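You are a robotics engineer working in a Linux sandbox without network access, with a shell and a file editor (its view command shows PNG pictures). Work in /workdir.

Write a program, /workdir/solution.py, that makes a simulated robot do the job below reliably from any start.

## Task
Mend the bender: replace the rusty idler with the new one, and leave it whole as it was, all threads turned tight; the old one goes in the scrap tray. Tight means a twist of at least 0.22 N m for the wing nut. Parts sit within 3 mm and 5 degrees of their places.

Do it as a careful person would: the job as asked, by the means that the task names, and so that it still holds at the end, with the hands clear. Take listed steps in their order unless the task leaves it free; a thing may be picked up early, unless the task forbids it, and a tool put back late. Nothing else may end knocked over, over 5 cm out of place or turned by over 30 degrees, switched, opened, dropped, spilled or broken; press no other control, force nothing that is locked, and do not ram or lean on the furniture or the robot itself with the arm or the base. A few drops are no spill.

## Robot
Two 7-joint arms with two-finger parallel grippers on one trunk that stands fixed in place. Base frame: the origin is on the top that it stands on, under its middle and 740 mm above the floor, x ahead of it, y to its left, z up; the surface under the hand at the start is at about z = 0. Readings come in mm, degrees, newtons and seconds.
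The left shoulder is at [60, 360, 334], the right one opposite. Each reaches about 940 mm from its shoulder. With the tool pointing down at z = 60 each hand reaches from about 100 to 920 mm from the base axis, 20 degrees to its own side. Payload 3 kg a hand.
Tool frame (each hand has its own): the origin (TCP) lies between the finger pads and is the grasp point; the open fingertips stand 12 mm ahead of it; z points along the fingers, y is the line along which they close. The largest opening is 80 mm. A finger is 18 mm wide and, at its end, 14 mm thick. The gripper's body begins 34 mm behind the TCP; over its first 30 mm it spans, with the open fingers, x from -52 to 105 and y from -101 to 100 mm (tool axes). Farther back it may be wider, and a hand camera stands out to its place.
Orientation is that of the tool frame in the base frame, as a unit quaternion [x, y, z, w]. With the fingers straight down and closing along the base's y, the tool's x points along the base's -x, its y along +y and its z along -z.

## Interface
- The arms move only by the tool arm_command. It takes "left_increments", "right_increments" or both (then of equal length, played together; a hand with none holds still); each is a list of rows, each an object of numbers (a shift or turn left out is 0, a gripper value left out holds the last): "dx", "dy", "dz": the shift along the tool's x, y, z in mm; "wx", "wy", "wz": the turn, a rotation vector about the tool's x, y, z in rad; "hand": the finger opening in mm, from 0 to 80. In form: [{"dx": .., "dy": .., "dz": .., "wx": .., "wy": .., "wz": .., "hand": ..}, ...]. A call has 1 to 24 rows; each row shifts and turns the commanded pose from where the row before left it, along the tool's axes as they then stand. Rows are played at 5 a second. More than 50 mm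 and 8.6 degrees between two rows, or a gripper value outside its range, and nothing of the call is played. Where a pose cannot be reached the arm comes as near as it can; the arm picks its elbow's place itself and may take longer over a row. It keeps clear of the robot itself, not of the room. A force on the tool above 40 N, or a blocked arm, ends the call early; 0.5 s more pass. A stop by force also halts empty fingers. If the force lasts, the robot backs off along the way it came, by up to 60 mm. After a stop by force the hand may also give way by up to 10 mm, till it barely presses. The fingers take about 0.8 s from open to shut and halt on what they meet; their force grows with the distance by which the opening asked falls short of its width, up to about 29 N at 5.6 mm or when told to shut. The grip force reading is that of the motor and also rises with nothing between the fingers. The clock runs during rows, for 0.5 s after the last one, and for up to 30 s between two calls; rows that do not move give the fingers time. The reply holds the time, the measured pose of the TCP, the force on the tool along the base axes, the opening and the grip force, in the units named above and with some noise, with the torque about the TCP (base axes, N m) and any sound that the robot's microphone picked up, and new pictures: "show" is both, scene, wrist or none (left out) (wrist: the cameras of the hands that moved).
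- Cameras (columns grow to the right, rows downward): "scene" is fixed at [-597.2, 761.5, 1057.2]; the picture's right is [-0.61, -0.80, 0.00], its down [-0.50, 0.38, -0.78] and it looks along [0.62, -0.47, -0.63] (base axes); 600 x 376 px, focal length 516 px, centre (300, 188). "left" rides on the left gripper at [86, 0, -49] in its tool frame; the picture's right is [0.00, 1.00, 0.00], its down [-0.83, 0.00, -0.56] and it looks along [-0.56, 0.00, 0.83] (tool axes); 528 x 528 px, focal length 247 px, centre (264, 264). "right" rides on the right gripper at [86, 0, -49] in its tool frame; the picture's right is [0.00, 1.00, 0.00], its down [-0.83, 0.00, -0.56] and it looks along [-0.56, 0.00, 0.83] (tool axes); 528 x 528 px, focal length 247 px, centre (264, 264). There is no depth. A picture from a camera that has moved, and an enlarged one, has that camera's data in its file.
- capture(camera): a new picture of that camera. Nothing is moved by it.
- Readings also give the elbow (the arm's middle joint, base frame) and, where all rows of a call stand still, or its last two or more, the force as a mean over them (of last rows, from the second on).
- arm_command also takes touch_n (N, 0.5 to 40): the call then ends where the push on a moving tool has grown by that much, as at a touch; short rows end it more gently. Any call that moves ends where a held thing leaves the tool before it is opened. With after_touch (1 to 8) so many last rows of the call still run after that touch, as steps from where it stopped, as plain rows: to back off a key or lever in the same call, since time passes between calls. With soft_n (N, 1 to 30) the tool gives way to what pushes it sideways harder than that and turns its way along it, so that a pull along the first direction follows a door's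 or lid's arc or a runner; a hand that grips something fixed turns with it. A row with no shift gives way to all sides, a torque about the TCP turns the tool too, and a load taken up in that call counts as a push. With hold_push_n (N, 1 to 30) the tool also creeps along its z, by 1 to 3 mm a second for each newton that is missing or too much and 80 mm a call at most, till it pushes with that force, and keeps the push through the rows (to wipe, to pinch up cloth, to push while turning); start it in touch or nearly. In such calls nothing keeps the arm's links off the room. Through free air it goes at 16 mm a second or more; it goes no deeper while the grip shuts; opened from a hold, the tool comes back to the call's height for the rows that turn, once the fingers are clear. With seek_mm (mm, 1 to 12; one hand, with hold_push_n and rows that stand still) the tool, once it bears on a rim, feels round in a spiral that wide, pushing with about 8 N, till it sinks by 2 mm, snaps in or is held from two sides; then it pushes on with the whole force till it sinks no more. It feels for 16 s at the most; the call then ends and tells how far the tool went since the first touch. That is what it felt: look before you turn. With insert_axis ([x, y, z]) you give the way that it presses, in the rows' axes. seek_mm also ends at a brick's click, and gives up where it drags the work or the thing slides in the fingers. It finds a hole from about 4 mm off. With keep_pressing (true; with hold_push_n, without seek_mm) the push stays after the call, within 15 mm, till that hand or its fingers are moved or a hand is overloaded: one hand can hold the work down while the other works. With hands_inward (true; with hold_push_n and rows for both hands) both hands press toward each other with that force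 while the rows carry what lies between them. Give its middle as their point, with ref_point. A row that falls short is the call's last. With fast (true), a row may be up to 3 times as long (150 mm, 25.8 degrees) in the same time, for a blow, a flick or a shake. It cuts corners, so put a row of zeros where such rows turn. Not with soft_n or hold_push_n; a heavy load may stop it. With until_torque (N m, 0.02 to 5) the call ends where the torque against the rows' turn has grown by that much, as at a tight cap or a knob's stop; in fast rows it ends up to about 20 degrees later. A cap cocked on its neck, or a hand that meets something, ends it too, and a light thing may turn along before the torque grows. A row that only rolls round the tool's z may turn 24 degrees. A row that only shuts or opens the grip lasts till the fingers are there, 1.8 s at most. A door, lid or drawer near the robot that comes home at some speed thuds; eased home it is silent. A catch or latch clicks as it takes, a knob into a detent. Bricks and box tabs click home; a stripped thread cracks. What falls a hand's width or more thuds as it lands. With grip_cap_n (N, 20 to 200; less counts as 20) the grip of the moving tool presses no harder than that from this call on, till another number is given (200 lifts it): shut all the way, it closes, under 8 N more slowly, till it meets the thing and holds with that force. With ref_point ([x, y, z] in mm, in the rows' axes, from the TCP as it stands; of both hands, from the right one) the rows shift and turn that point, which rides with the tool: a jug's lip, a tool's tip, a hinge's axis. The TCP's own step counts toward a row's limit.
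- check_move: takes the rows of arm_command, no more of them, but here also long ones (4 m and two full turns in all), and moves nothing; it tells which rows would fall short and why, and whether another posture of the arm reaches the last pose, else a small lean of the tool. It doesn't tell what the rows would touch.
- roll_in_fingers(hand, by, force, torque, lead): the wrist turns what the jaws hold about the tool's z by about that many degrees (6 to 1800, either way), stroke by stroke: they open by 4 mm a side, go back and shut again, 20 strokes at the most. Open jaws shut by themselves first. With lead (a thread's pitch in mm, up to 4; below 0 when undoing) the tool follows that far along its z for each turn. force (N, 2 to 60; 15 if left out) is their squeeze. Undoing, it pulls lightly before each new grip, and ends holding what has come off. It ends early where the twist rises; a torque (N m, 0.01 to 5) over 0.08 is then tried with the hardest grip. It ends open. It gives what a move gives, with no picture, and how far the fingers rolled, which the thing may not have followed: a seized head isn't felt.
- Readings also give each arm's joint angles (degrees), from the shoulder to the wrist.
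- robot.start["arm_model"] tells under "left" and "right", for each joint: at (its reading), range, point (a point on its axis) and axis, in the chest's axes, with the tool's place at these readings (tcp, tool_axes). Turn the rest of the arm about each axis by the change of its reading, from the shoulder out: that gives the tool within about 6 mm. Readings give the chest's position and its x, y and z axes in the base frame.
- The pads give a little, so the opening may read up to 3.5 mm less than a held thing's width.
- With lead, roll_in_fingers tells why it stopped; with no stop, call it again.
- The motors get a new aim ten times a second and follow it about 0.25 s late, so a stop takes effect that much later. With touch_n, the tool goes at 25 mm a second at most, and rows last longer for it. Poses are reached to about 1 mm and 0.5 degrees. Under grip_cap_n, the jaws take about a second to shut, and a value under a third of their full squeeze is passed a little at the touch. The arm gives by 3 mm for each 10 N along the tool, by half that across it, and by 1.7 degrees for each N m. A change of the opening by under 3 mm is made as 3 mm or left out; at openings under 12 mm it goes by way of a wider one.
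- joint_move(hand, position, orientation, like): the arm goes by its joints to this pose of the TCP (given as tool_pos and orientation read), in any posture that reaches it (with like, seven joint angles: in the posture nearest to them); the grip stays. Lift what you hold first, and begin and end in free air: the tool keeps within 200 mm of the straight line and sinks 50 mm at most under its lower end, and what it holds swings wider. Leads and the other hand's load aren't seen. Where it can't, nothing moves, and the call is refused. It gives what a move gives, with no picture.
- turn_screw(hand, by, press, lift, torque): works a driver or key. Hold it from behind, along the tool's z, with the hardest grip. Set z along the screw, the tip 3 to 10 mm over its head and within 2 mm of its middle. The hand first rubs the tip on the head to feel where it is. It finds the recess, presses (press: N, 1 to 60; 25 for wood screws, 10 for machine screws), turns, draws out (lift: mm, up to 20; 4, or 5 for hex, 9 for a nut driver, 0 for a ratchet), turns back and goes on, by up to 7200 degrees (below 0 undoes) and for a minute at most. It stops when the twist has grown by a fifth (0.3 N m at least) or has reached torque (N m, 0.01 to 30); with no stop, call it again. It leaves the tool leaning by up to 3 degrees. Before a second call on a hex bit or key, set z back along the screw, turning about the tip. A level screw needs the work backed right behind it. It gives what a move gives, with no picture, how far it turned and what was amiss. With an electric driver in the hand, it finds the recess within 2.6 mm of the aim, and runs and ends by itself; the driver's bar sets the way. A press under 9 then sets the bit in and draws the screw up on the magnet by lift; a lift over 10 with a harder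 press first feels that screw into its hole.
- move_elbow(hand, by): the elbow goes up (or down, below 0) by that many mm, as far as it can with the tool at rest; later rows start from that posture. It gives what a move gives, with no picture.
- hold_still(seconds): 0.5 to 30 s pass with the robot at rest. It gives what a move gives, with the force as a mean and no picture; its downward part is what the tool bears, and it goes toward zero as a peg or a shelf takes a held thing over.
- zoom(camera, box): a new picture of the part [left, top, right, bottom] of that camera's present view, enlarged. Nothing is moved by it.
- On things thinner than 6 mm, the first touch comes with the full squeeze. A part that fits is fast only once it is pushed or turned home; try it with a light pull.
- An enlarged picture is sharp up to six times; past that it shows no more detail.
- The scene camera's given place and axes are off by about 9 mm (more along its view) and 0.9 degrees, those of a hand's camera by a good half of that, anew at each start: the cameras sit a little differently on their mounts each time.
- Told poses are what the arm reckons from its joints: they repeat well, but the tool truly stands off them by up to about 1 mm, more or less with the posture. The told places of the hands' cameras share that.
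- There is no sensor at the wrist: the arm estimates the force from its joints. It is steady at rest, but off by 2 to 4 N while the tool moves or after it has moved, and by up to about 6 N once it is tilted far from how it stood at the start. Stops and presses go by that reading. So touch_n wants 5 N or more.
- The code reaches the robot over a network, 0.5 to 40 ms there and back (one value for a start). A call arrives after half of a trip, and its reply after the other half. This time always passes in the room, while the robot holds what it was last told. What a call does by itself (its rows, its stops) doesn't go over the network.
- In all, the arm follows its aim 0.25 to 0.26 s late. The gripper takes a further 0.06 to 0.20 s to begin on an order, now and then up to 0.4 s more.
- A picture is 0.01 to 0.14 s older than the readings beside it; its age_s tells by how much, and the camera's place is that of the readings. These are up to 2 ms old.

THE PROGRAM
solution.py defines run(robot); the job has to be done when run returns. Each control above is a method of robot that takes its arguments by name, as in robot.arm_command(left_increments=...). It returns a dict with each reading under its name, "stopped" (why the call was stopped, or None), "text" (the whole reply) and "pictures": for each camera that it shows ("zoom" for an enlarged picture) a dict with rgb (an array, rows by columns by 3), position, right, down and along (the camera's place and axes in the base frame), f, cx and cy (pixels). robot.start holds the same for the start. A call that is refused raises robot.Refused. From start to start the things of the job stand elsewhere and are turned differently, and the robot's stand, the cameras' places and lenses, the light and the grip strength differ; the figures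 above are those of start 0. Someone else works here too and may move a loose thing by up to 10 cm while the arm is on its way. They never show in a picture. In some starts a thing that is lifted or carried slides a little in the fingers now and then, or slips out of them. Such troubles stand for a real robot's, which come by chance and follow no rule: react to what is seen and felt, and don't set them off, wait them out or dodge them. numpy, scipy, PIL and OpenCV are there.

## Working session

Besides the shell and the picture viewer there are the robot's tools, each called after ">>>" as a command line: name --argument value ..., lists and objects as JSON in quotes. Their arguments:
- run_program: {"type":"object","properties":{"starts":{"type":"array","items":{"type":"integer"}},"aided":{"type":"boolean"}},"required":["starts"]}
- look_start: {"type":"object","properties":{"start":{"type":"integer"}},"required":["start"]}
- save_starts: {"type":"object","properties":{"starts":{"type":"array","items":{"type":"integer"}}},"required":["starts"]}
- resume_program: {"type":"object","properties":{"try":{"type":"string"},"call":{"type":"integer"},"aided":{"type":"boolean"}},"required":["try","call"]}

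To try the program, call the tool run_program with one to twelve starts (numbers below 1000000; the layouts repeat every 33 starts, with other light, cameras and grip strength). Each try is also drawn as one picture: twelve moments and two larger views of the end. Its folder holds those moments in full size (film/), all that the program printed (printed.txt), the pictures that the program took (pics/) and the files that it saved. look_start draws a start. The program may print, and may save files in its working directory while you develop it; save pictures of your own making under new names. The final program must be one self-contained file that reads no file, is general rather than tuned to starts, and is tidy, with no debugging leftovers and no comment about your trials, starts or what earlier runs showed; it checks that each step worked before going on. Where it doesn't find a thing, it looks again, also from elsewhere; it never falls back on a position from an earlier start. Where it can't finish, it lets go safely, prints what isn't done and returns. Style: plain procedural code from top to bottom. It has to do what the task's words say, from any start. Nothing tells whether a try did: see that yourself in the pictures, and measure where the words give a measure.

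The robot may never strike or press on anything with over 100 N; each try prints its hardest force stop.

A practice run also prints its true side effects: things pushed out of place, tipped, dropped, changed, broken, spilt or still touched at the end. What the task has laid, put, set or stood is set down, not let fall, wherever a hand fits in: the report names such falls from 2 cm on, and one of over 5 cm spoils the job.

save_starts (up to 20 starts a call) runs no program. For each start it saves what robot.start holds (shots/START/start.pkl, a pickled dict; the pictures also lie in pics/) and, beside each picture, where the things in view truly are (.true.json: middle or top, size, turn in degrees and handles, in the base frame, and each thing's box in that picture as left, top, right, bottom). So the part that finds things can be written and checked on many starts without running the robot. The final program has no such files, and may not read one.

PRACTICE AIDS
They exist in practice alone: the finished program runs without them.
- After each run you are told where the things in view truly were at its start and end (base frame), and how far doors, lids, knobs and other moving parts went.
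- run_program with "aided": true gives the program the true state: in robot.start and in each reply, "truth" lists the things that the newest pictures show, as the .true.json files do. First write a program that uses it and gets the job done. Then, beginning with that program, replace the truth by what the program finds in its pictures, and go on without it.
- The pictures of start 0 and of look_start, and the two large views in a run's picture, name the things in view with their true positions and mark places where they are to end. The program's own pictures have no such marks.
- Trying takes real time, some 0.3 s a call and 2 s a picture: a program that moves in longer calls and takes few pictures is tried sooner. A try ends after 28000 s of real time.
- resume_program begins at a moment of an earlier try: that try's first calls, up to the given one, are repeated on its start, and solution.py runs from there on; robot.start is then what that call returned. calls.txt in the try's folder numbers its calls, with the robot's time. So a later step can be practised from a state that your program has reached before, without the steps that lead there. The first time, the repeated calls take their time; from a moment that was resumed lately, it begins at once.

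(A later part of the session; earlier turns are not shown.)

>>> run_program --starts '[66,68,69,71,73,74,77,82,83,88,89,91]' --aided true

```text
start 66: the program ran to its end; ended at 1345 s after 1198 calls; force stops 1, the hardest at 47 N; side effects: none; picture: runs/041_start66/film.png
truly, at the start (base frame, mm): idler middle [106.0, 192.0, 31.0], turned -90.0 degrees; idler middle [232.0, 94.0, 15.0], turned -100.0 degrees; top plate middle [122.0, 150.0, 57.0], turned -90.0 degrees; crank middle [175.0, 150.0, 100.0], turned 0.0 degrees; wing nut middle [120.0, 242.0, 65.0], turned -90.0 degrees; wing nut middle [120.0, 58.0, 65.0], turned -90.0 degrees; shaft cap middle [137.0, 150.0, 102.0], turned -90.0 degrees; rusty idler middle [106.0, 108.0, 31.0], turned -90.0 degrees; leaflet middle [429.0, 367.0, 133.0], turned -84.0 degrees; rolled hoop middle [460.0, -310.0, 10.0], turned -90.0 degrees; rolled hoop middle [440.0, -150.0, 10.0], turned -90.0 degrees
truly, at the end (base frame, mm): idler middle [106.0, 192.0, 31.0], turned -90.0 degrees; idler middle [106.0, 108.0, 31.0], turned 18.0 degrees; drive roller middle [136.0, 150.0, 59.0], turned -91.0 degrees; top plate middle [122.0, 149.0, 57.0], turned -90.0 degrees; crank middle [317.0, 74.0, 30.0], turned 43.0 degrees; wing nut middle [120.0, 242.0, 69.0], turned -11.0 degrees; shaft cap middle [286.0, -106.0, 10.0], turned -123.0 degrees; rusty idler middle [161.0, -129.0, 19.0], turned 115.0 degrees; leaflet middle [429.0, 367.0, 133.0], turned -84.0 degrees; scrap tray middle [160.0, -170.0, 15.0], turned -90.0 degrees
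the hand met something at the far nut
the right hand gets no view of the bench
the right hand gets no view of the bench
the right hand gets no view of the bench
the right hand gets no view of the bench
the right hand gets no view of the bench
the right hand gets no view of the bench
Not done: tighten the far wing nut
the right hand gets no view of the bench
the right hand gets no view of the bench
the right hand gets no view of the bench
the right hand gets no view of the bench
the right hand gets no view of the bench
the right hand gets no view of the bench
the right hand gets no view of the bench

start 68: the program ran to its end; ended at 1166 s after 680 calls; force stops 0; side effects: none; picture: runs/041_start68/film.png
truly, at the start (base frame, mm): idler middle [218.0, 300.0, 15.0], turned -11.0 degrees; top plate middle [171.0, 100.0, 57.0], turned -90.0 degrees; crank middle [225.0, 100.0, 100.0], turned 0.0 degrees; wing nut middle [170.0, 192.0, 65.0], turned -90.0 degrees; wing nut middle [170.0, 8.0, 65.0], turned -90.0 degrees; shaft cap middle [187.0, 100.0, 102.0], turned -90.0 degrees; rusty idler middle [156.0, 58.0, 31.0], turned -90.0 degrees; rolled hoop middle [490.0, -200.0, 10.0], turned -90.0 degrees; leaflet middle [389.0, 169.0, 133.0], turned -90.0 degrees; rolled hoop middle [510.0, -360.0, 10.0], turned -90.0 degrees; scrap tray middle [210.0, -220.0, 15.0], turned -90.0 degrees
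truly, at the end (base frame, mm): idler middle [156.0, 142.0, 31.0], turned -90.0 degrees; idler middle [157.0, 58.0, 31.0], turned -45.0 degrees; drive roller middle [187.0, 100.0, 59.0], turned -90.0 degrees; top plate middle [172.0, 101.0, 57.0], turned -90.0 degrees; crank middle [226.0, 100.0, 100.0], turned 0.0 degrees; wing nut middle [170.0, 192.0, 65.0], turned 4.0 degrees; wing nut middle [170.0, 8.0, 65.0], turned 19.0 degrees; shaft cap middle [187.0, 100.0, 102.0], turned -90.0 degrees; rusty idler middle [212.0, -219.0, 19.0], turned 61.0 degrees; scrap tray top [210.0, -220.0, 4.0], turned -90.0 degrees; leaflet middle [389.0, 169.0, 133.0], turned -90.0 degrees
all done

start 69: the program ran to its end; ended at 1522 s after 1148 calls; force stops 1, the hardest at 40 N; side effects: none; picture: runs/041_start69/film.png
truly, at the start (base frame, mm): idler middle [106.0, 192.0, 31.0], turned -90.0 degrees; idler middle [206.0, 415.0, 15.0], turned 90.0 degrees; top plate middle [122.0, 150.0, 57.0], turned -90.0 degrees; crank middle [175.0, 150.0, 100.0], turned 0.0 degrees; wing nut middle [120.0, 242.0, 65.0], turned -90.0 degrees; wing nut middle [120.0, 58.0, 65.0], turned -90.0 degrees; shaft cap middle [137.0, 150.0, 102.0], turned -90.0 degrees; rusty idler middle [106.0, 108.0, 31.0], turned -90.0 degrees; scrap tray top [160.0, -170.0, 4.0], turned -90.0 degrees; rolled hoop middle [460.0, -310.0, 10.0], turned -90.0 degrees; rolled hoop middle [440.0, -150.0, 10.0], turned -90.0 degrees; leaflet middle [422.0, 374.0, 133.0], turned -88.0 degrees; scrap tray middle [160.0, -170.0, 15.0], turned -90.0 degrees
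truly, at the end (base frame, mm): idler middle [106.0, 192.0, 31.0], turned -90.0 degrees; idler middle [106.0, 108.0, 31.0], turned 41.0 degrees; drive roller middle [136.0, 150.0, 59.0], turned -91.0 degrees; top plate middle [122.0, 151.0, 57.0], turned -90.0 degrees; crank middle [176.0, 150.0, 100.0], turned -1.0 degrees; wing nut middle [120.0, 242.0, 65.0], turned -60.0 degrees; wing nut middle [120.0, 58.0, 65.0], turned -106.0 degrees; shaft cap middle [137.0, 150.0, 102.0], turned -144.0 degrees; rusty idler middle [160.0, -128.0, 19.0], turned 120.0 degrees; scrap tray top [160.0, -170.0, 4.0], turned -90.0 degrees; leaflet middle [422.0, 374.0, 133.0], turned -88.0 degrees
the hand met something at the far nut
all done

start 71: the program ran to its end; ended at 587 s after 587 calls; force stops 0; side effects: none; picture: runs/041_start71/film.png
truly, at the start (base frame, mm): idler middle [106.0, 192.0, 31.0], turned -90.0 degrees; idler middle [235.0, 164.0, 15.0], turned -132.0 degrees; top plate middle [122.0, 150.0, 57.0], turned -90.0 degrees; crank middle [175.0, 150.0, 100.0], turned 0.0 degrees; wing nut middle [120.0, 242.0, 65.0], turned -90.0 degrees; wing nut middle [120.0, 58.0, 65.0], turned -90.0 degrees; shaft cap middle [137.0, 150.0, 102.0], turned -90.0 degrees; rusty idler middle [106.0, 108.0, 31.0], turned -90.0 degrees; scrap tray top [160.0, -170.0, 4.0], turned -90.0 degrees; leaflet middle [409.0, 412.0, 133.0], turned -93.0 degrees; rolled hoop middle [460.0, -310.0, 10.0], turned -90.0 degrees; rolled hoop middle [440.0, -150.0, 10.0], turned -90.0 degrees
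truly, at the end (base frame, mm): idler middle [106.0, 192.0, 31.0], turned -90.0 degrees; idler middle [235.0, 164.0, 15.0], turned -132.0 degrees; drive roller middle [136.0, 150.0, 59.0], turned -90.0 degrees; top plate middle [121.0, 150.0, 57.0], turned -90.0 degrees; crank middle [421.0, 75.0, 30.0], turned 45.0 degrees; wing nut middle [120.0, 242.0, 67.0], turned 121.0 degrees; wing nut middle [330.0, -151.0, 12.0], turned 97.0 degrees; shaft cap middle [360.0, -75.0, 10.0], turned 178.0 degrees; rusty idler middle [106.0, 108.0, 31.0], turned -90.0 degrees; scrap tray top [160.0, -170.0, 4.0], turned -90.0 degrees; leaflet middle [409.0, 412.0, 133.0], turned -93.0 degrees; scrap tray middle [160.0, -170.0, 15.0], turned -90.0 degrees
the far nut slipped out of the fingers
the right hand gets no view of the bench
the right hand gets no view of the bench
the right hand gets no view of the bench
the right hand gets no view of the bench
the right hand gets no view of the bench
the right hand gets no view of the bench
Not done: undo the far wing nut
the right hand gets no view of the bench
the right hand gets no view of the bench
the right hand gets no view of the bench
the right hand gets no view of the bench
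the right hand gets no view of the bench
the right hand gets no view of the bench
the right hand gets no view of the bench

start 73: the program ran to its end; ended at 1278 s after 816 calls; force stops 0; side effects: none; picture: runs/041_start73/film.png
truly, at the start (base frame, mm): idler middle [106.0, 192.0, 31.0], turned -90.0 degrees; idler middle [235.0, 101.0, 15.0], turned 97.0 degrees; top plate middle [122.0, 150.0, 57.0], turned -90.0 degrees; crank middle [175.0, 150.0, 100.0], turned 0.0 degrees; wing nut middle [120.0, 242.0, 65.0], turned -90.0 degrees; wing nut middle [120.0, 58.0, 65.0], turned -90.0 degrees; shaft cap middle [137.0, 150.0, 102.0], turned -90.0 degrees; rusty idler middle [106.0, 108.0, 31.0], turned -90.0 degrees; scrap tray top [160.0, -170.0, 4.0], turned -90.0 degrees; leaflet middle [401.0, 337.0, 133.0], turned -95.0 degrees; rolled hoop middle [460.0, -310.0, 10.0], turned -90.0 degrees; rolled hoop middle [440.0, -150.0, 10.0], turned -90.0 degrees
truly, at the end (base frame, mm): idler middle [106.0, 192.0, 31.0], turned -90.0 degrees; idler middle [106.0, 108.0, 31.0], turned -153.0 degrees; drive roller middle [136.0, 150.0, 59.0], turned -113.0 degrees; top plate middle [122.0, 151.0, 57.0], turned -90.0 degrees; crank middle [361.0, -196.0, 30.0], turned -45.0 degrees; wing nut middle [205.0, 112.0, 12.0], turned 85.0 degrees; wing nut middle [150.0, -16.0, 12.0], turned 129.0 degrees; shaft cap middle [284.0, -106.0, 10.0], turned -135.0 degrees; rusty idler middle [161.0, -127.0, 19.0], turned 120.0 degrees; scrap tray top [160.0, -170.0, 4.0], turned -90.0 degrees; leaflet middle [401.0, 337.0, 133.0], turned -95.0 degrees
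the fingers did not close on the plate
the plate slipped out of the fingers
the plate does not go onto its seat
the far nut slipped out of the fingers
no grip reaches the far nut
no grip reaches the far nut
no grip reaches the far nut
no grip reaches the far nut
no grip reaches the far nut
no grip reaches the far nut
Not done: tighten the far wing nut

start 74: the program ran to its end; ended at 38 s after 31 calls; force stops 0; side effects: none; picture: runs/041_start74/film.png
truly, at the start (base frame, mm): idler middle [106.0, 192.0, 31.0], turned -90.0 degrees; idler middle [17.0, 150.0, 15.0], turned -119.0 degrees; top plate middle [122.0, 150.0, 57.0], turned -90.0 degrees; crank middle [175.0, 150.0, 100.0], turned 0.0 degrees; wing nut middle [120.0, 242.0, 65.0], turned -90.0 degrees; wing nut middle [120.0, 58.0, 65.0], turned -90.0 degrees; shaft cap middle [137.0, 150.0, 102.0], turned -90.0 degrees; rusty idler middle [106.0, 108.0, 31.0], turned -90.0 degrees; scrap tray top [160.0, -170.0, 4.0], turned -90.0 degrees; leaflet middle [400.0, 269.0, 133.0], turned -106.0 degrees; rolled hoop middle [460.0, -310.0, 10.0], turned -90.0 degrees; rolled hoop middle [440.0, -150.0, 10.0], turned -90.0 degrees; scrap tray middle [160.0, -170.0, 15.0], turned -90.0 degrees
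truly, at the end (base frame, mm): idler middle [106.0, 192.0, 31.0], turned -90.0 degrees; idler middle [17.0, 150.0, 15.0], turned -119.0 degrees; drive roller middle [136.0, 150.0, 59.0], turned -90.0 degrees; top plate middle [122.0, 150.0, 57.0], turned -90.0 degrees; crank middle [175.0, 150.0, 100.0], turned 0.0 degrees; wing nut middle [120.0, 242.0, 65.0], turned -90.0 degrees; wing nut middle [120.0, 58.0, 65.0], turned -90.0 degrees; shaft cap middle [137.0, 150.0, 102.0], turned -90.0 degrees; rusty idler middle [106.0, 108.0, 31.0], turned -90.0 degrees; scrap tray top [160.0, -170.0, 4.0], turned -90.0 degrees; leaflet middle [400.0, 269.0, 133.0], turned -106.0 degrees; scrap tray middle [160.0, -170.0, 15.0], turned -90.0 degrees
the right hand did not get through: out of reach
the right hand did not get through: out of reach
the right hand did not get through: out of reach
the right hand did not get through: out of reach
the right hand did not get through: out of reach
the right hand did not get through: out of reach
the right hand did not get through: out of reach

start 77: the program ran to its end; ended at 1146 s after 705 calls; force stops 1, the hardest at 40 N; side effects: none; picture: runs/041_start77/film.png
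truly, at the start (base frame, mm): idler middle [156.0, 142.0, 31.0], turned -90.0 degrees; top plate middle [172.0, 100.0, 57.0], turned -90.0 degrees; crank middle [225.0, 100.0, 100.0], turned 0.0 degrees; rusty idler middle [156.0, 58.0, 31.0], turned -90.0 degrees; leaflet middle [445.0, 361.0, 133.0], turned -88.0 degrees; rolled hoop middle [510.0, -360.0, 10.0], turned -90.0 degrees; rolled hoop middle [490.0, -200.0, 10.0], turned -90.0 degrees
truly, at the end (base frame, mm): idler middle [156.0, 142.0, 31.0], turned -90.0 degrees; idler middle [156.0, 58.0, 31.0], turned -76.0 degrees; drive roller middle [187.0, 100.0, 59.0], turned -90.0 degrees; top plate middle [172.0, 99.0, 57.0], turned -90.0 degrees; crank middle [226.0, 100.0, 100.0], turned 0.0 degrees; wing nut middle [170.0, 192.0, 65.0], turned -2.0 degrees; wing nut middle [170.0, 8.0, 65.0], turned 10.0 degrees; shaft cap middle [188.0, 100.0, 102.0], turned -90.0 degrees; rusty idler middle [212.0, -219.0, 19.0], turned 54.0 degrees; scrap tray top [210.0, -220.0, 4.0], turned -90.0 degrees; leaflet middle [445.0, 361.0, 133.0], turned -88.0 degrees
all done

start 82: the program ran to its end; ended at 2159 s after 1683 calls; force stops 9, the hardest at 51 N; side effects: none; picture: runs/041_start82/film.png
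truly, at the start (base frame, mm): idler middle [106.0, 192.0, 31.0], turned -90.0 degrees; top plate middle [122.0, 150.0, 57.0], turned -90.0 degrees; crank middle [175.0, 150.0, 100.0], turned 0.0 degrees; wing nut middle [120.0, 242.0, 65.0], turned -90.0 degrees; wing nut middle [120.0, 58.0, 65.0], turned -90.0 degrees; shaft cap middle [137.0, 150.0, 102.0], turned -90.0 degrees; rusty idler middle [106.0, 108.0, 31.0], turned -90.0 degrees; rolled hoop middle [460.0, -310.0, 10.0], turned -90.0 degrees; rolled hoop middle [440.0, -150.0, 10.0], turned -90.0 degrees; leaflet middle [385.0, 409.0, 133.0], turned -85.0 degrees; scrap tray middle [160.0, -170.0, 15.0], turned -90.0 degrees
truly, at the end (base frame, mm): idler middle [106.0, 192.0, 31.0], turned -90.0 degrees; idler middle [106.0, 108.0, 31.0], turned -162.0 degrees; drive roller middle [136.0, 150.0, 59.0], turned -90.0 degrees; top plate middle [122.0, 150.0, 57.0], turned -89.0 degrees; crank middle [436.0, 77.0, 30.0], turned 46.0 degrees; wing nut middle [120.0, 242.0, 69.0], turned 63.0 degrees; wing nut middle [330.0, -152.0, 12.0], turned 104.0 degrees; shaft cap middle [359.0, -74.0, 10.0], turned 178.0 degrees; rusty idler middle [160.0, -130.0, 19.0], turned 114.0 degrees; scrap tray top [160.0, -170.0, 4.0], turned -90.0 degrees; leaflet middle [387.0, 410.0, 133.0], turned -85.0 degrees; scrap tray middle [160.0, -170.0, 15.0], turned -90.0 degrees
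the hand met something at the far nut
the far nut does not come tight
the right hand gets no view of the bench
the right hand gets no view of the bench
the right hand gets no view of the bench
the right hand gets no view of the bench
the right hand gets no view of the bench
Not done: tighten the far wing nut
the right hand gets no view of the bench
the right hand gets no view of the bench
the right hand gets no view of the bench
the right hand gets no view of the bench
the right hand gets no view of the bench
the right hand gets no view of the bench
the right hand gets no view of the bench

start 83: the program ran to its end; ended at 1355 s after 838 calls; force stops 0; side effects: none; picture: runs/041_start83/film.png
truly, at the start (base frame, mm): idler middle [156.0, 42.0, 31.0], turned -90.0 degrees; idler middle [102.0, 223.0, 15.0], turned -9.0 degrees; top plate middle [172.0, 0.0, 57.0], turned -90.0 degrees; crank middle [225.0, 0.0, 100.0], turned 0.0 degrees; wing nut middle [170.0, 92.0, 65.0], turned -90.0 degrees; wing nut middle [170.0, -92.0, 65.0], turned -90.0 degrees; shaft cap middle [187.0, 0.0, 102.0], turned -90.0 degrees; rusty idler middle [156.0, -42.0, 31.0], turned -90.0 degrees; leaflet middle [458.0, 242.0, 133.0], turned -105.0 degrees; rolled hoop middle [490.0, -300.0, 10.0], turned -90.0 degrees; rolled hoop middle [510.0, -460.0, 10.0], turned -90.0 degrees
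truly, at the end (base frame, mm): idler middle [156.0, 42.0, 31.0], turned -90.0 degrees; idler middle [156.0, -42.0, 31.0], turned -22.0 degrees; drive roller middle [186.0, 0.0, 59.0], turned -90.0 degrees; top plate middle [172.0, 1.0, 57.0], turned -89.0 degrees; crank middle [225.0, 0.0, 100.0], turned 0.0 degrees; wing nut middle [170.0, 92.0, 65.0], turned 25.0 degrees; wing nut middle [170.0, -92.0, 65.0], turned -40.0 degrees; shaft cap middle [187.0, 0.0, 102.0], turned -127.0 degrees; leaflet middle [458.0, 242.0, 133.0], turned -105.0 degrees
the near nut slipped out of the fingers
the plate slipped out of the fingers
something lies under the rusty idler
something lies under the rusty idler
all done

start 88: the program ran to its end; ended at 1627 s after 1434 calls; force stops 3, the hardest at 40 N; side effects: none; picture: runs/041_start88/film.png
truly, at the start (base frame, mm): idler middle [106.0, 192.0, 31.0], turned -90.0 degrees; idler middle [0.0, 214.0, 15.0], turned -154.0 degrees; top plate middle [122.0, 150.0, 57.0], turned -90.0 degrees; crank middle [175.0, 150.0, 100.0], turned 0.0 degrees; wing nut middle [120.0, 242.0, 65.0], turned -90.0 degrees; wing nut middle [120.0, 58.0, 65.0], turned -90.0 degrees; shaft cap middle [137.0, 150.0, 102.0], turned -90.0 degrees; rusty idler middle [106.0, 108.0, 31.0], turned -90.0 degrees; scrap tray top [160.0, -170.0, 4.0], turned -90.0 degrees; rolled hoop middle [460.0, -310.0, 10.0], turned -90.0 degrees; rolled hoop middle [440.0, -150.0, 10.0], turned -90.0 degrees; leaflet middle [347.0, 470.0, 133.0], turned -100.0 degrees; scrap tray middle [160.0, -170.0, 15.0], turned -90.0 degrees
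truly, at the end (base frame, mm): idler middle [106.0, 192.0, 31.0], turned -90.0 degrees; idler middle [106.0, 108.0, 31.0], turned -159.0 degrees; drive roller middle [136.0, 150.0, 59.0], turned -90.0 degrees; top plate middle [122.0, 150.0, 57.0], turned -90.0 degrees; crank middle [391.0, -44.0, 30.0], turned 45.0 degrees; wing nut middle [120.0, 242.0, 65.0], turned -65.0 degrees; wing nut middle [330.0, -150.0, 12.0], turned 98.0 degrees; shaft cap middle [362.0, 75.0, 10.0], turned -68.0 degrees; rusty idler middle [159.0, -128.0, 19.0], turned 114.0 degrees; scrap tray top [160.0, -170.0, 4.0], turned -90.0 degrees; rolled hoop middle [440.0, -150.0, 10.0], turned -90.0 degrees; scrap tray middle [160.0, -170.0, 15.0], turned -90.0 degrees; rolled hoop middle [460.0, -310.0, 10.0], turned -90.0 degrees; leaflet middle [347.0, 470.0, 133.0], turned -100.0 degrees
the hand met something at the far nut
the near nut slipped out of the fingers
the right hand gets no view of the bench
the right hand gets no view of the bench
the right hand gets no view of the bench
the right hand gets no view of the bench
the right hand gets no view of the bench
the right hand gets no view of the bench
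Not done: tighten the near wing nut
the right hand gets no view of the bench
the right hand gets no view of the bench
the right hand gets no view of the bench
the right hand gets no view of the bench
the right hand gets no view of the bench
the right hand gets no view of the bench
the right hand gets no view of the bench

start 89: the program ran to its end; ended at 666 s after 377 calls; force stops 0; side effects: none; picture: runs/041_start89/film.png
truly, at the start (base frame, mm): idler middle [156.0, 42.0, 31.0], turned -90.0 degrees; idler middle [63.0, 205.0, 15.0], turned 94.0 degrees; top plate middle [172.0, 0.0, 57.0], turned -90.0 degrees; crank middle [225.0, 0.0, 100.0], turned 0.0 degrees; wing nut middle [170.0, -92.0, 65.0], turned -90.0 degrees; shaft cap middle [187.0, 0.0, 102.0], turned -90.0 degrees; rusty idler middle [156.0, -42.0, 31.0], turned -90.0 degrees; scrap tray top [210.0, -320.0, 4.0], turned -90.0 degrees; rolled hoop middle [490.0, -300.0, 10.0], turned -90.0 degrees; rolled hoop middle [510.0, -460.0, 10.0], turned -90.0 degrees; leaflet middle [459.0, 292.0, 133.0], turned -74.0 degrees
truly, at the end (base frame, mm): idler middle [156.0, 42.0, 31.0], turned -90.0 degrees; idler middle [63.0, 205.0, 15.0], turned 94.0 degrees; drive roller middle [186.0, 0.0, 59.0], turned -90.0 degrees; top plate middle [171.0, 0.0, 57.0], turned -90.0 degrees; crank middle [435.0, -194.0, 30.0], turned 46.0 degrees; wing nut middle [390.0, -345.0, 12.0], turned -138.0 degrees; wing nut middle [330.0, 1.0, 12.0], turned -70.0 degrees; shaft cap middle [405.0, -60.0, 10.0], turned -173.0 degrees; rusty idler middle [156.0, -42.0, 31.0], turned -90.0 degrees; scrap tray top [210.0, -320.0, 4.0], turned -90.0 degrees; leaflet middle [459.0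, 292.0, 133.0], turned -74.0 degrees
the plate slipped out of the fingers
no grip reaches the plate
no grip reaches the plate
no grip reaches the plate
no grip reaches the plate
no grip reaches the plate
no grip reaches the plate
Not done: take off the top plate

start 91: the program ran to its end; ended at 1460 s after 1489 calls; force stops 0; side effects: none; picture: runs/041_start91/film.png
truly, at the start (base frame, mm): idler middle [231.0, 393.0, 15.0], turned 151.0 degrees; top plate middle [122.0, 150.0, 57.0], turned -90.0 degrees; crank middle [175.0, 150.0, 100.0], turned 0.0 degrees; wing nut middle [120.0, 242.0, 65.0], turned -90.0 degrees; wing nut middle [120.0, 58.0, 65.0], turned -90.0 degrees; shaft cap middle [137.0, 150.0, 102.0], turned -90.0 degrees; rusty idler middle [106.0, 108.0, 31.0], turned -90.0 degrees; scrap tray top [160.0, -170.0, 4.0], turned -90.0 degrees; leaflet middle [434.0, 399.0, 133.0], turned -87.0 degrees; rolled hoop middle [460.0, -310.0, 10.0], turned -90.0 degrees; rolled hoop middle [440.0, -150.0, 10.0], turned -90.0 degrees
truly, at the end (base frame, mm): idler middle [106.0, 108.0, 31.0], turned 91.0 degrees; drive roller middle [136.0, 150.0, 59.0], turned -83.0 degrees; top plate middle [122.0, 150.0, 57.0], turned -91.0 degrees; crank middle [175.0, 155.0, 101.0], turned 7.0 degrees; wing nut middle [120.0, 242.0, 65.0], turned -64.0 degrees; wing nut middle [120.0, 58.0, 65.0], turned -101.0 degrees; shaft cap middle [137.0, 150.0, 102.0], turned -144.0 degrees; rusty idler middle [159.0, -130.0, 19.0], turned 114.0 degrees; scrap tray top [160.0, -170.0, 4.0], turned -90.0 degrees; leaflet middle [434.0, 399.0, 133.0], turned -87.0 degrees
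all done
```

```bash
cd /workdir; cat runs/041_start74/log.txt | cut -c1-220 | head -20; echo; grep -n -B14 -A8 SETBACK runs/041_start66/log.txt | head -60 | cut -c1-220
```

```text
posture 8 [469.4 717.7 391.   50.1   0.1] F -0.7 -0.8 -0.9 Tz 0.12 w 80.0 [58, 14, -105, 112, 14, 72, -1]  
locate leaflet [409.1 266.8   0.  -15.4   0. ] 0.81
locate tray [ 169.6 -170.2    0.     0.4    0. ] 0.55
locate bender [126.7 147.9   0.    0.5   0. ] 0.39
SETBACK the right hand did not get through: out of reach
 30 [123.2 166.4 194.4 104.2  15.3] F 1.2 0.7 -0.2 Tz 0.01 w 80.0 [20, 40, 74, 115, -42, 76, 9]  
SETBACK the right hand did not get through: out of reach
 31 [123.6 165.9 205.8 104.2  15.3] F 1.8 -1.0 -1.2 Tz -0.08 w 80.0 [19, 39, 75, 115, -41, 77, 8]  
SETBACK the right hand did not get through: out of reach
 33 [123.5 166.  205.7 104.2  15.3] F 1.8 -1.0 -1.1 Tz -0.08 w 80.0 [19, 39, 75, 115, -41, 77, 8]  
SETBACK the right hand did not get through: out of reach
 34 [123.5 166.  205.8 104.2  15.3] F 1.7 -1.0 -1.1 Tz -0.06 w 80.0 [19, 39, 75, 115, -41, 77, 8]  
SETBACK the right hand did not get through: out of reach
 36 [123.5 166.  205.7 104.2  15.3] F 1.7 -1.0 -1.1 Tz -0.05 w 80.0 [19, 39, 75, 115, -41, 77, 8]  
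SETBACK the right hand did not get through: out of reach
 37 [123.5 166.  205.7 104.2  15.3] F 1.7 -1.1 -1.1 Tz -0.06 w 80.0 [19, 39, 75, 115, -41, 77, 8]  
SETBACK the right hand did not get through: out of reach
 38 [123.2 166.  207.2 104.2  15.3] F 2.0 -0.1 -1.6 Tz -0.04 w 80.0 [19, 39, 75, 115, -41, 77, 8]  

429-stroke 0 52.8 1290 [119.5 243.3  65.3 -94.3  31.9] F -0.9 0.4 2.4 Tz 0.02 w 16.0 [85, 37, 4, 105, 152, -7, 29]  
430-   twist -0.01 False
431-  grasp 80 1294 [118.9 243.   65.2 -64.6  31.9] F 0.2 0.7 3.1 Tz -0.02 w 16.0 [40, 54, 55, 104, 117, -22, 12]  
432-stroke -30 52.9 1296 [119.4 242.6  64.4 -94.7  31.9] F 1.3 0.7 1.1 Tz 0.12 w 16.0 [88, 36, 3, 107, 142, -6, 40]  
433-   twist 0.03 True
434-  grasp -19 1302 [118.8 242.6  62.9 -54.3  31.7] F 2.1 0.4 2.2 Tz 0.0 w 16.0 [34, 66, 64, 97, 120, -32, -10]  
435-stroke -40 52.9 1304 [119.4 242.5  62.1 -94.5  32.1] F 2.8 1.3 2.5 Tz 0.17 w 16.0 [87, 37, 3, 106, 146, -6, 36]  
436-   twist -0.05 True
437-  grasp -67 1310 [118.4 242.7  65.4 -46.5  32.1] F -1.0 -1.0 1.4 Tz 0.17 w 37.6 [39, 63, 56, 88, 145, -33, -40]  
438-stroke -48 52.8 1313 [119.2 241.3  64.1 -94.6  31.8] F 0.6 -2.2 0.5 Tz 0.03 w 36.8 [85, 37, 4, 105, 155, -7, 26]  
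439-   twist 0.12 False
440-  grasp 81 1318 [118.8 243.1  64.  -65.5  31.9] F -0.1 1.6 1.3 Tz 0.08 w 38.4 [41, 53, 53, 103, 120, -21, 10]  
441-stroke -29 52.9 1321 [119.4 242.7  62.7 -94.1  32.1] F 3.4 -1.0 -1.2 Tz 0.04 w 38.4 [87, 37, 3, 106, 145, -6, 37]  
442-   twist -0.02 False
443:SETBACK the hand met something at the far nut
444- 1325 [115.3 241.5  62.5 -72.8  31.3] F -1.1 -0.5 1.0 Tz 0.03 w 52.4 [51, 44, 43, 108, 115, -14, 31] STOP in row 4 (right hand): the force on the tool passed its limit at 47 N (t 
445-posture unsafe [  57.6   16.9 -105.7  111.9   16.8   73.4   -3.5] [63.4989881952976, 12.0, -109.4989881952976, 112.0, 11.86029347647792, 72.4211186221569, 0.0] [467.3 715.2 402.9]
446-      chk [ 330. -120.  400.    0.   25.] right hand would fall short: row 2, 3, 4 (row 2: joint 5, 6 at its end (1 is at the shoulder); short by 119.0 mm and 20.0 degrees; another posture of 
447-      chk [ 330. -120.  400.    0.   25.] right hand would fall short: row 2, 3, 4 (row 2: joint 5, 6 at its end (1 is at the shoulder); short by 119.0 mm and 20.0 degrees; another posture of 
448-      chk [ 330. -120.  400.    0.   25.] right hand would fall short: row 2, 3, 4, 5, 6 (row 2: joint 5, 6 at its end (1 is at the shoulder); short by 109.0 mm and 18.0 degrees; another postu
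449-      chk [ 330. -120.  400.    0.   25.] right hand would fall short: row 2, 3, 4, 5, 6 (row 2: joint 5, 6 at its end (1 is at the shoulder); short by 109.0 mm and 18.0 degrees; another postu
450-      chk [ 330. -120.  400.    0.   25.] right hand would fall short: row 2, 3, 4, 5, 6 (row 2: joint 5, 6 at its end (1 is at the shoulder); short by 100.0 mm and 21.0 degrees; another postu
451-      chk [ 330. -120.  400.    0.   25.] right hand would fall short: row 2, 3, 4, 5, 6 (row 2: joint 5, 6 at its end (1 is at the shoulder); short by 100.0 mm and 21.0 degrees; another postu
452-      chk [ 330. -120.  400.    0.   25.] right hand would fall short: row 2, 3, 4, 5, 6 (row 2: joint 5, 6 at its end (1 is at the shoulder); short by 180.0 mm and 16.0 degrees; another postu
453-      chk [ 330. -120.  400.    0.   25.] right hand would fall short: row 2, 3, 4, 5, 6 (row 2: joint 5, 6 at its end (1 is at the shoulder); short by 180.0 mm and 16.0 degrees; another postu
454-      chk [330. 230. 400.   0.  25.] right hand would fall short: row 2, 3, 4 (row 2: joint 5, 6 at its end (1 is at the shoulder); short by 109.0 mm and 25.0 degrees; another posture of 
455-      chk [330. 230. 400.   0.  25.] right hand would fall short: row 2, 3, 4 (row 2: joint 5, 6 at its end (1 is at the shoulder); short by 109.0 mm and 25.0 degrees; another posture of 
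456-      chk [330. 230. 400.   0.  25.] right hand would fall short: row 2, 3, 4, 5, 6 (row 2: joint 5, 6 at its end (1 is at the shoulder); short by 80.0 mm and 23.0 degrees; another postur
457-      chk [330. 230. 400.   0.  25.] right hand would fall short: row 2, 3, 4, 5, 6 (row 2: joint 5, 6 at its end (1 is at the shoulder); short by 80.0 mm and 23.0 degrees; another postur
458-      chk [330. 230. 400.   0.  25.] right hand would fall short: row 2, 3, 4, 5, 6 (row 2: joint 5, 6 at its end (1 is at the shoulder); short by 100.0 mm and 21.0 degrees; another postu
459-      chk [330. 230. 400.   0.  25.] right hand would fall short: row 2, 3, 4, 5, 6 (row 2: joint 5, 6 at its end (1 is at the shoulder); short by 100.0 mm and 21.0 degrees; another postu
460-      chk [330. 230. 400.   0.  25.] right hand would fall short: row 2, 3, 4, 5, 6 (row 2: joint 5, 6 at its end (1 is at the shoulder); short by 180.0 mm and 16.0 degrees; another postu
461-      chk [330. 230. 400.   0.  25.] right hand would fall short: row 2, 3, 4, 5, 6 (row 2: joint 5, 6 at its end (1 is at the shoulder); short by 180.0 mm and 16.0 degrees; another postu
462:SETBACK the right hand gets no view of the bench
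463- 1331 [125.9 208.7 147.7 -72.8  31.4] F -0.1 1.0 0.6 Tz -0.02 w 64.4 [32, 40, 62, 114, 121, -24, 22]  
464-posture unsafe [  57.1   16.4 -105.3  111.5   16.6   73.9   -3.4] [63.4989881952976, 12.0, -109.4989881952976, 112.0, 11.86029347647792, 72.4211186221569, 0.0] [466.6 716.2 403.6]
465-      chk [399.4 124.5 314.1 100.    0. ] right hand would fall short: row 2, 3, 4, 5, 6 (row 2: joint 5, 6 at its end (1 is at the shoulder); short by 57.0 mm and 35.0 degrees; another postur
466-      chk [399.4 124.5 314.1 100.    0. ] right hand would fall short: row 2, 3, 4, 5, 6 (row 2: joint 5, 6 at its end (1 is at the shoulder); short by 57.0 mm and 35.0 degrees; another postur
467-      chk [399.4 124.5 314.1 100.    0. ] right hand would fall short: row 2, 3, 4, 5, 6, 7, 8 (row 2: joint 6 at its end (1 is at the shoulder); short by 119.0 mm and 27.0 degrees; another po
468-      chk [399.4 124.5 314.1 100.    0. ] right hand would fall short: row 2, 3, 4, 5, 6, 7, 8 (row 2: joint 6 at its end (1 is at the shoulder); short by 119.0 mm and 27.0 degrees; another po
469-      chk [399.4 124.5 314.1 100.    0. ] right hand would fall short: row 2, 3, 4, 5, 6, 7, 8 (row 2: joint 5, 6 at its end (1 is at the shoulder); short by 107.0 mm and 26.0 degrees; another
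470-      chk [399.4 124.5 314.1 100.    0. ] right hand would fall short: row 2, 3, 4, 5, 6, 7, 8 (row 2: joint 5, 6 at its end (1 is at the shoulder); short by 107.0 mm and 26.0 degrees; another
--
475-      chk [ 330. -120.  400.    0.   25.] right hand would fall short: row 2, 3, 4, 5, 6 (row 2: joint 5, 6 at its end (1 is at the shoulder); short by 134.0 mm and 24.0 degrees; another postu
476-      chk [ 330. -120.  400.    0.   25.] right hand would fall short: row 2, 3, 4, 5, 6 (row 2: joint 5, 6 at its end (1 is at the shoulder); short by 134.0 mm and 24.0 degrees; another postu
477-      chk [ 330. -120.  400.    0.   25.] right hand would fall short: row 2, 3, 4, 5, 6 (row 2: joint 5, 6 at its end (1 is at the shoulder); short by 107.0 mm and 26.0 degrees; another postu
478-      chk [ 330. -120.  400.    0.   25.] right hand would fall short: row 2, 3, 4, 5, 6 (row 2: joint 5, 6 at its end (1 is at the shoulder); short by 107.0 mm and 26.0 degrees; another postu
479-      chk [ 330. -120.  400.    0.   25.] right hand would fall short: row 2, 3, 4, 5, 6 (row 2: joint 5, 6 at its end (1 is at the shoulder); short by 233.0 mm and 24.0 degrees; another postu
480-      chk [ 330. -120.  400.    0.   25.] right hand would fall short: row 2, 3, 4, 5, 6 (row 2: joint 5, 6 at its end (1 is at the shoulder); short by 233.0 mm and 24.0 degrees; another postu
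481-      chk [330. 230. 400.   0.  25.] right hand would fall short: row 2, 3, 4 (row 2: joint 5, 6 at its end (1 is at the shoulder); short by 111.0 mm and 30.0 degrees; another posture of 
482-      chk [330. 230. 400.   0.  25.] right hand would fall short: row 2, 3, 4 (row 2: joint 5, 6 at its end (1 is at the shoulder); short by 111.0 mm and 30.0 degrees; another posture of 
483-      chk [330. 230. 400.   0.  25.] right hand would fall short: row 2, 3, 4, 5, 6 (row 2: joint 6 at its end (1 is at the shoulder); short by 95.0 mm and 28.0 degrees; another posture o
484-      chk [330. 230. 400.   0.  25.] right hand would fall short: row 2, 3, 4, 5, 6 (row 2: joint 6 at its end (1 is at the shoulder); short by 95.0 mm and 28.0 degrees; another posture o
485-      chk [330. 230. 400.   0.  25.] right hand would fall short: row 2, 3, 4, 5, 6 (row 2: joint 5, 6 at its end (1 is at the shoulder); short by 107.0 mm and 26.0 degrees; another postu
486-      chk [330. 230. 400.   0.  25.] right hand would fall short: row 2, 3, 4, 5, 6 (row 2: joint 5, 6 at its end (1 is at the shoulder); short by 107.0 mm and 26.0 degrees; another postu
487-      chk [330. 230. 400.   0.  25.] right hand would fall short: row 2, 3, 4, 5, 6 (row 2: joint 5, 6 at its end (1 is at the shoulder); short by 233.0 mm and 24.0 degrees; another postu
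488-      chk [330. 230. 400.   0.  25.] right hand would fall short: row 2, 3, 4, 5, 6 (row 2: joint 5, 6 at its end (1 is at the shoulder); short by 233.0 mm and 24.0 degrees; another postu
489:SETBACK the right hand gets no view of the bench
490- 1338 [135.3 175.8 233.6 -72.8  31.4] F -1.0 0.0 0.2 Tz 0.08 w 72.4 [16, 38, 81, 116, 130, -33, 14]  
491-posture unsafe [  57.5   16.9 -105.7  111.9   16.8   73.3   -3.5] [63.4989881952976, 12.0, -109.4989881952976, 112.0, 11.86029347647792, 72.4211186221569, 0.0] [466.9 716.2 403. ]
```

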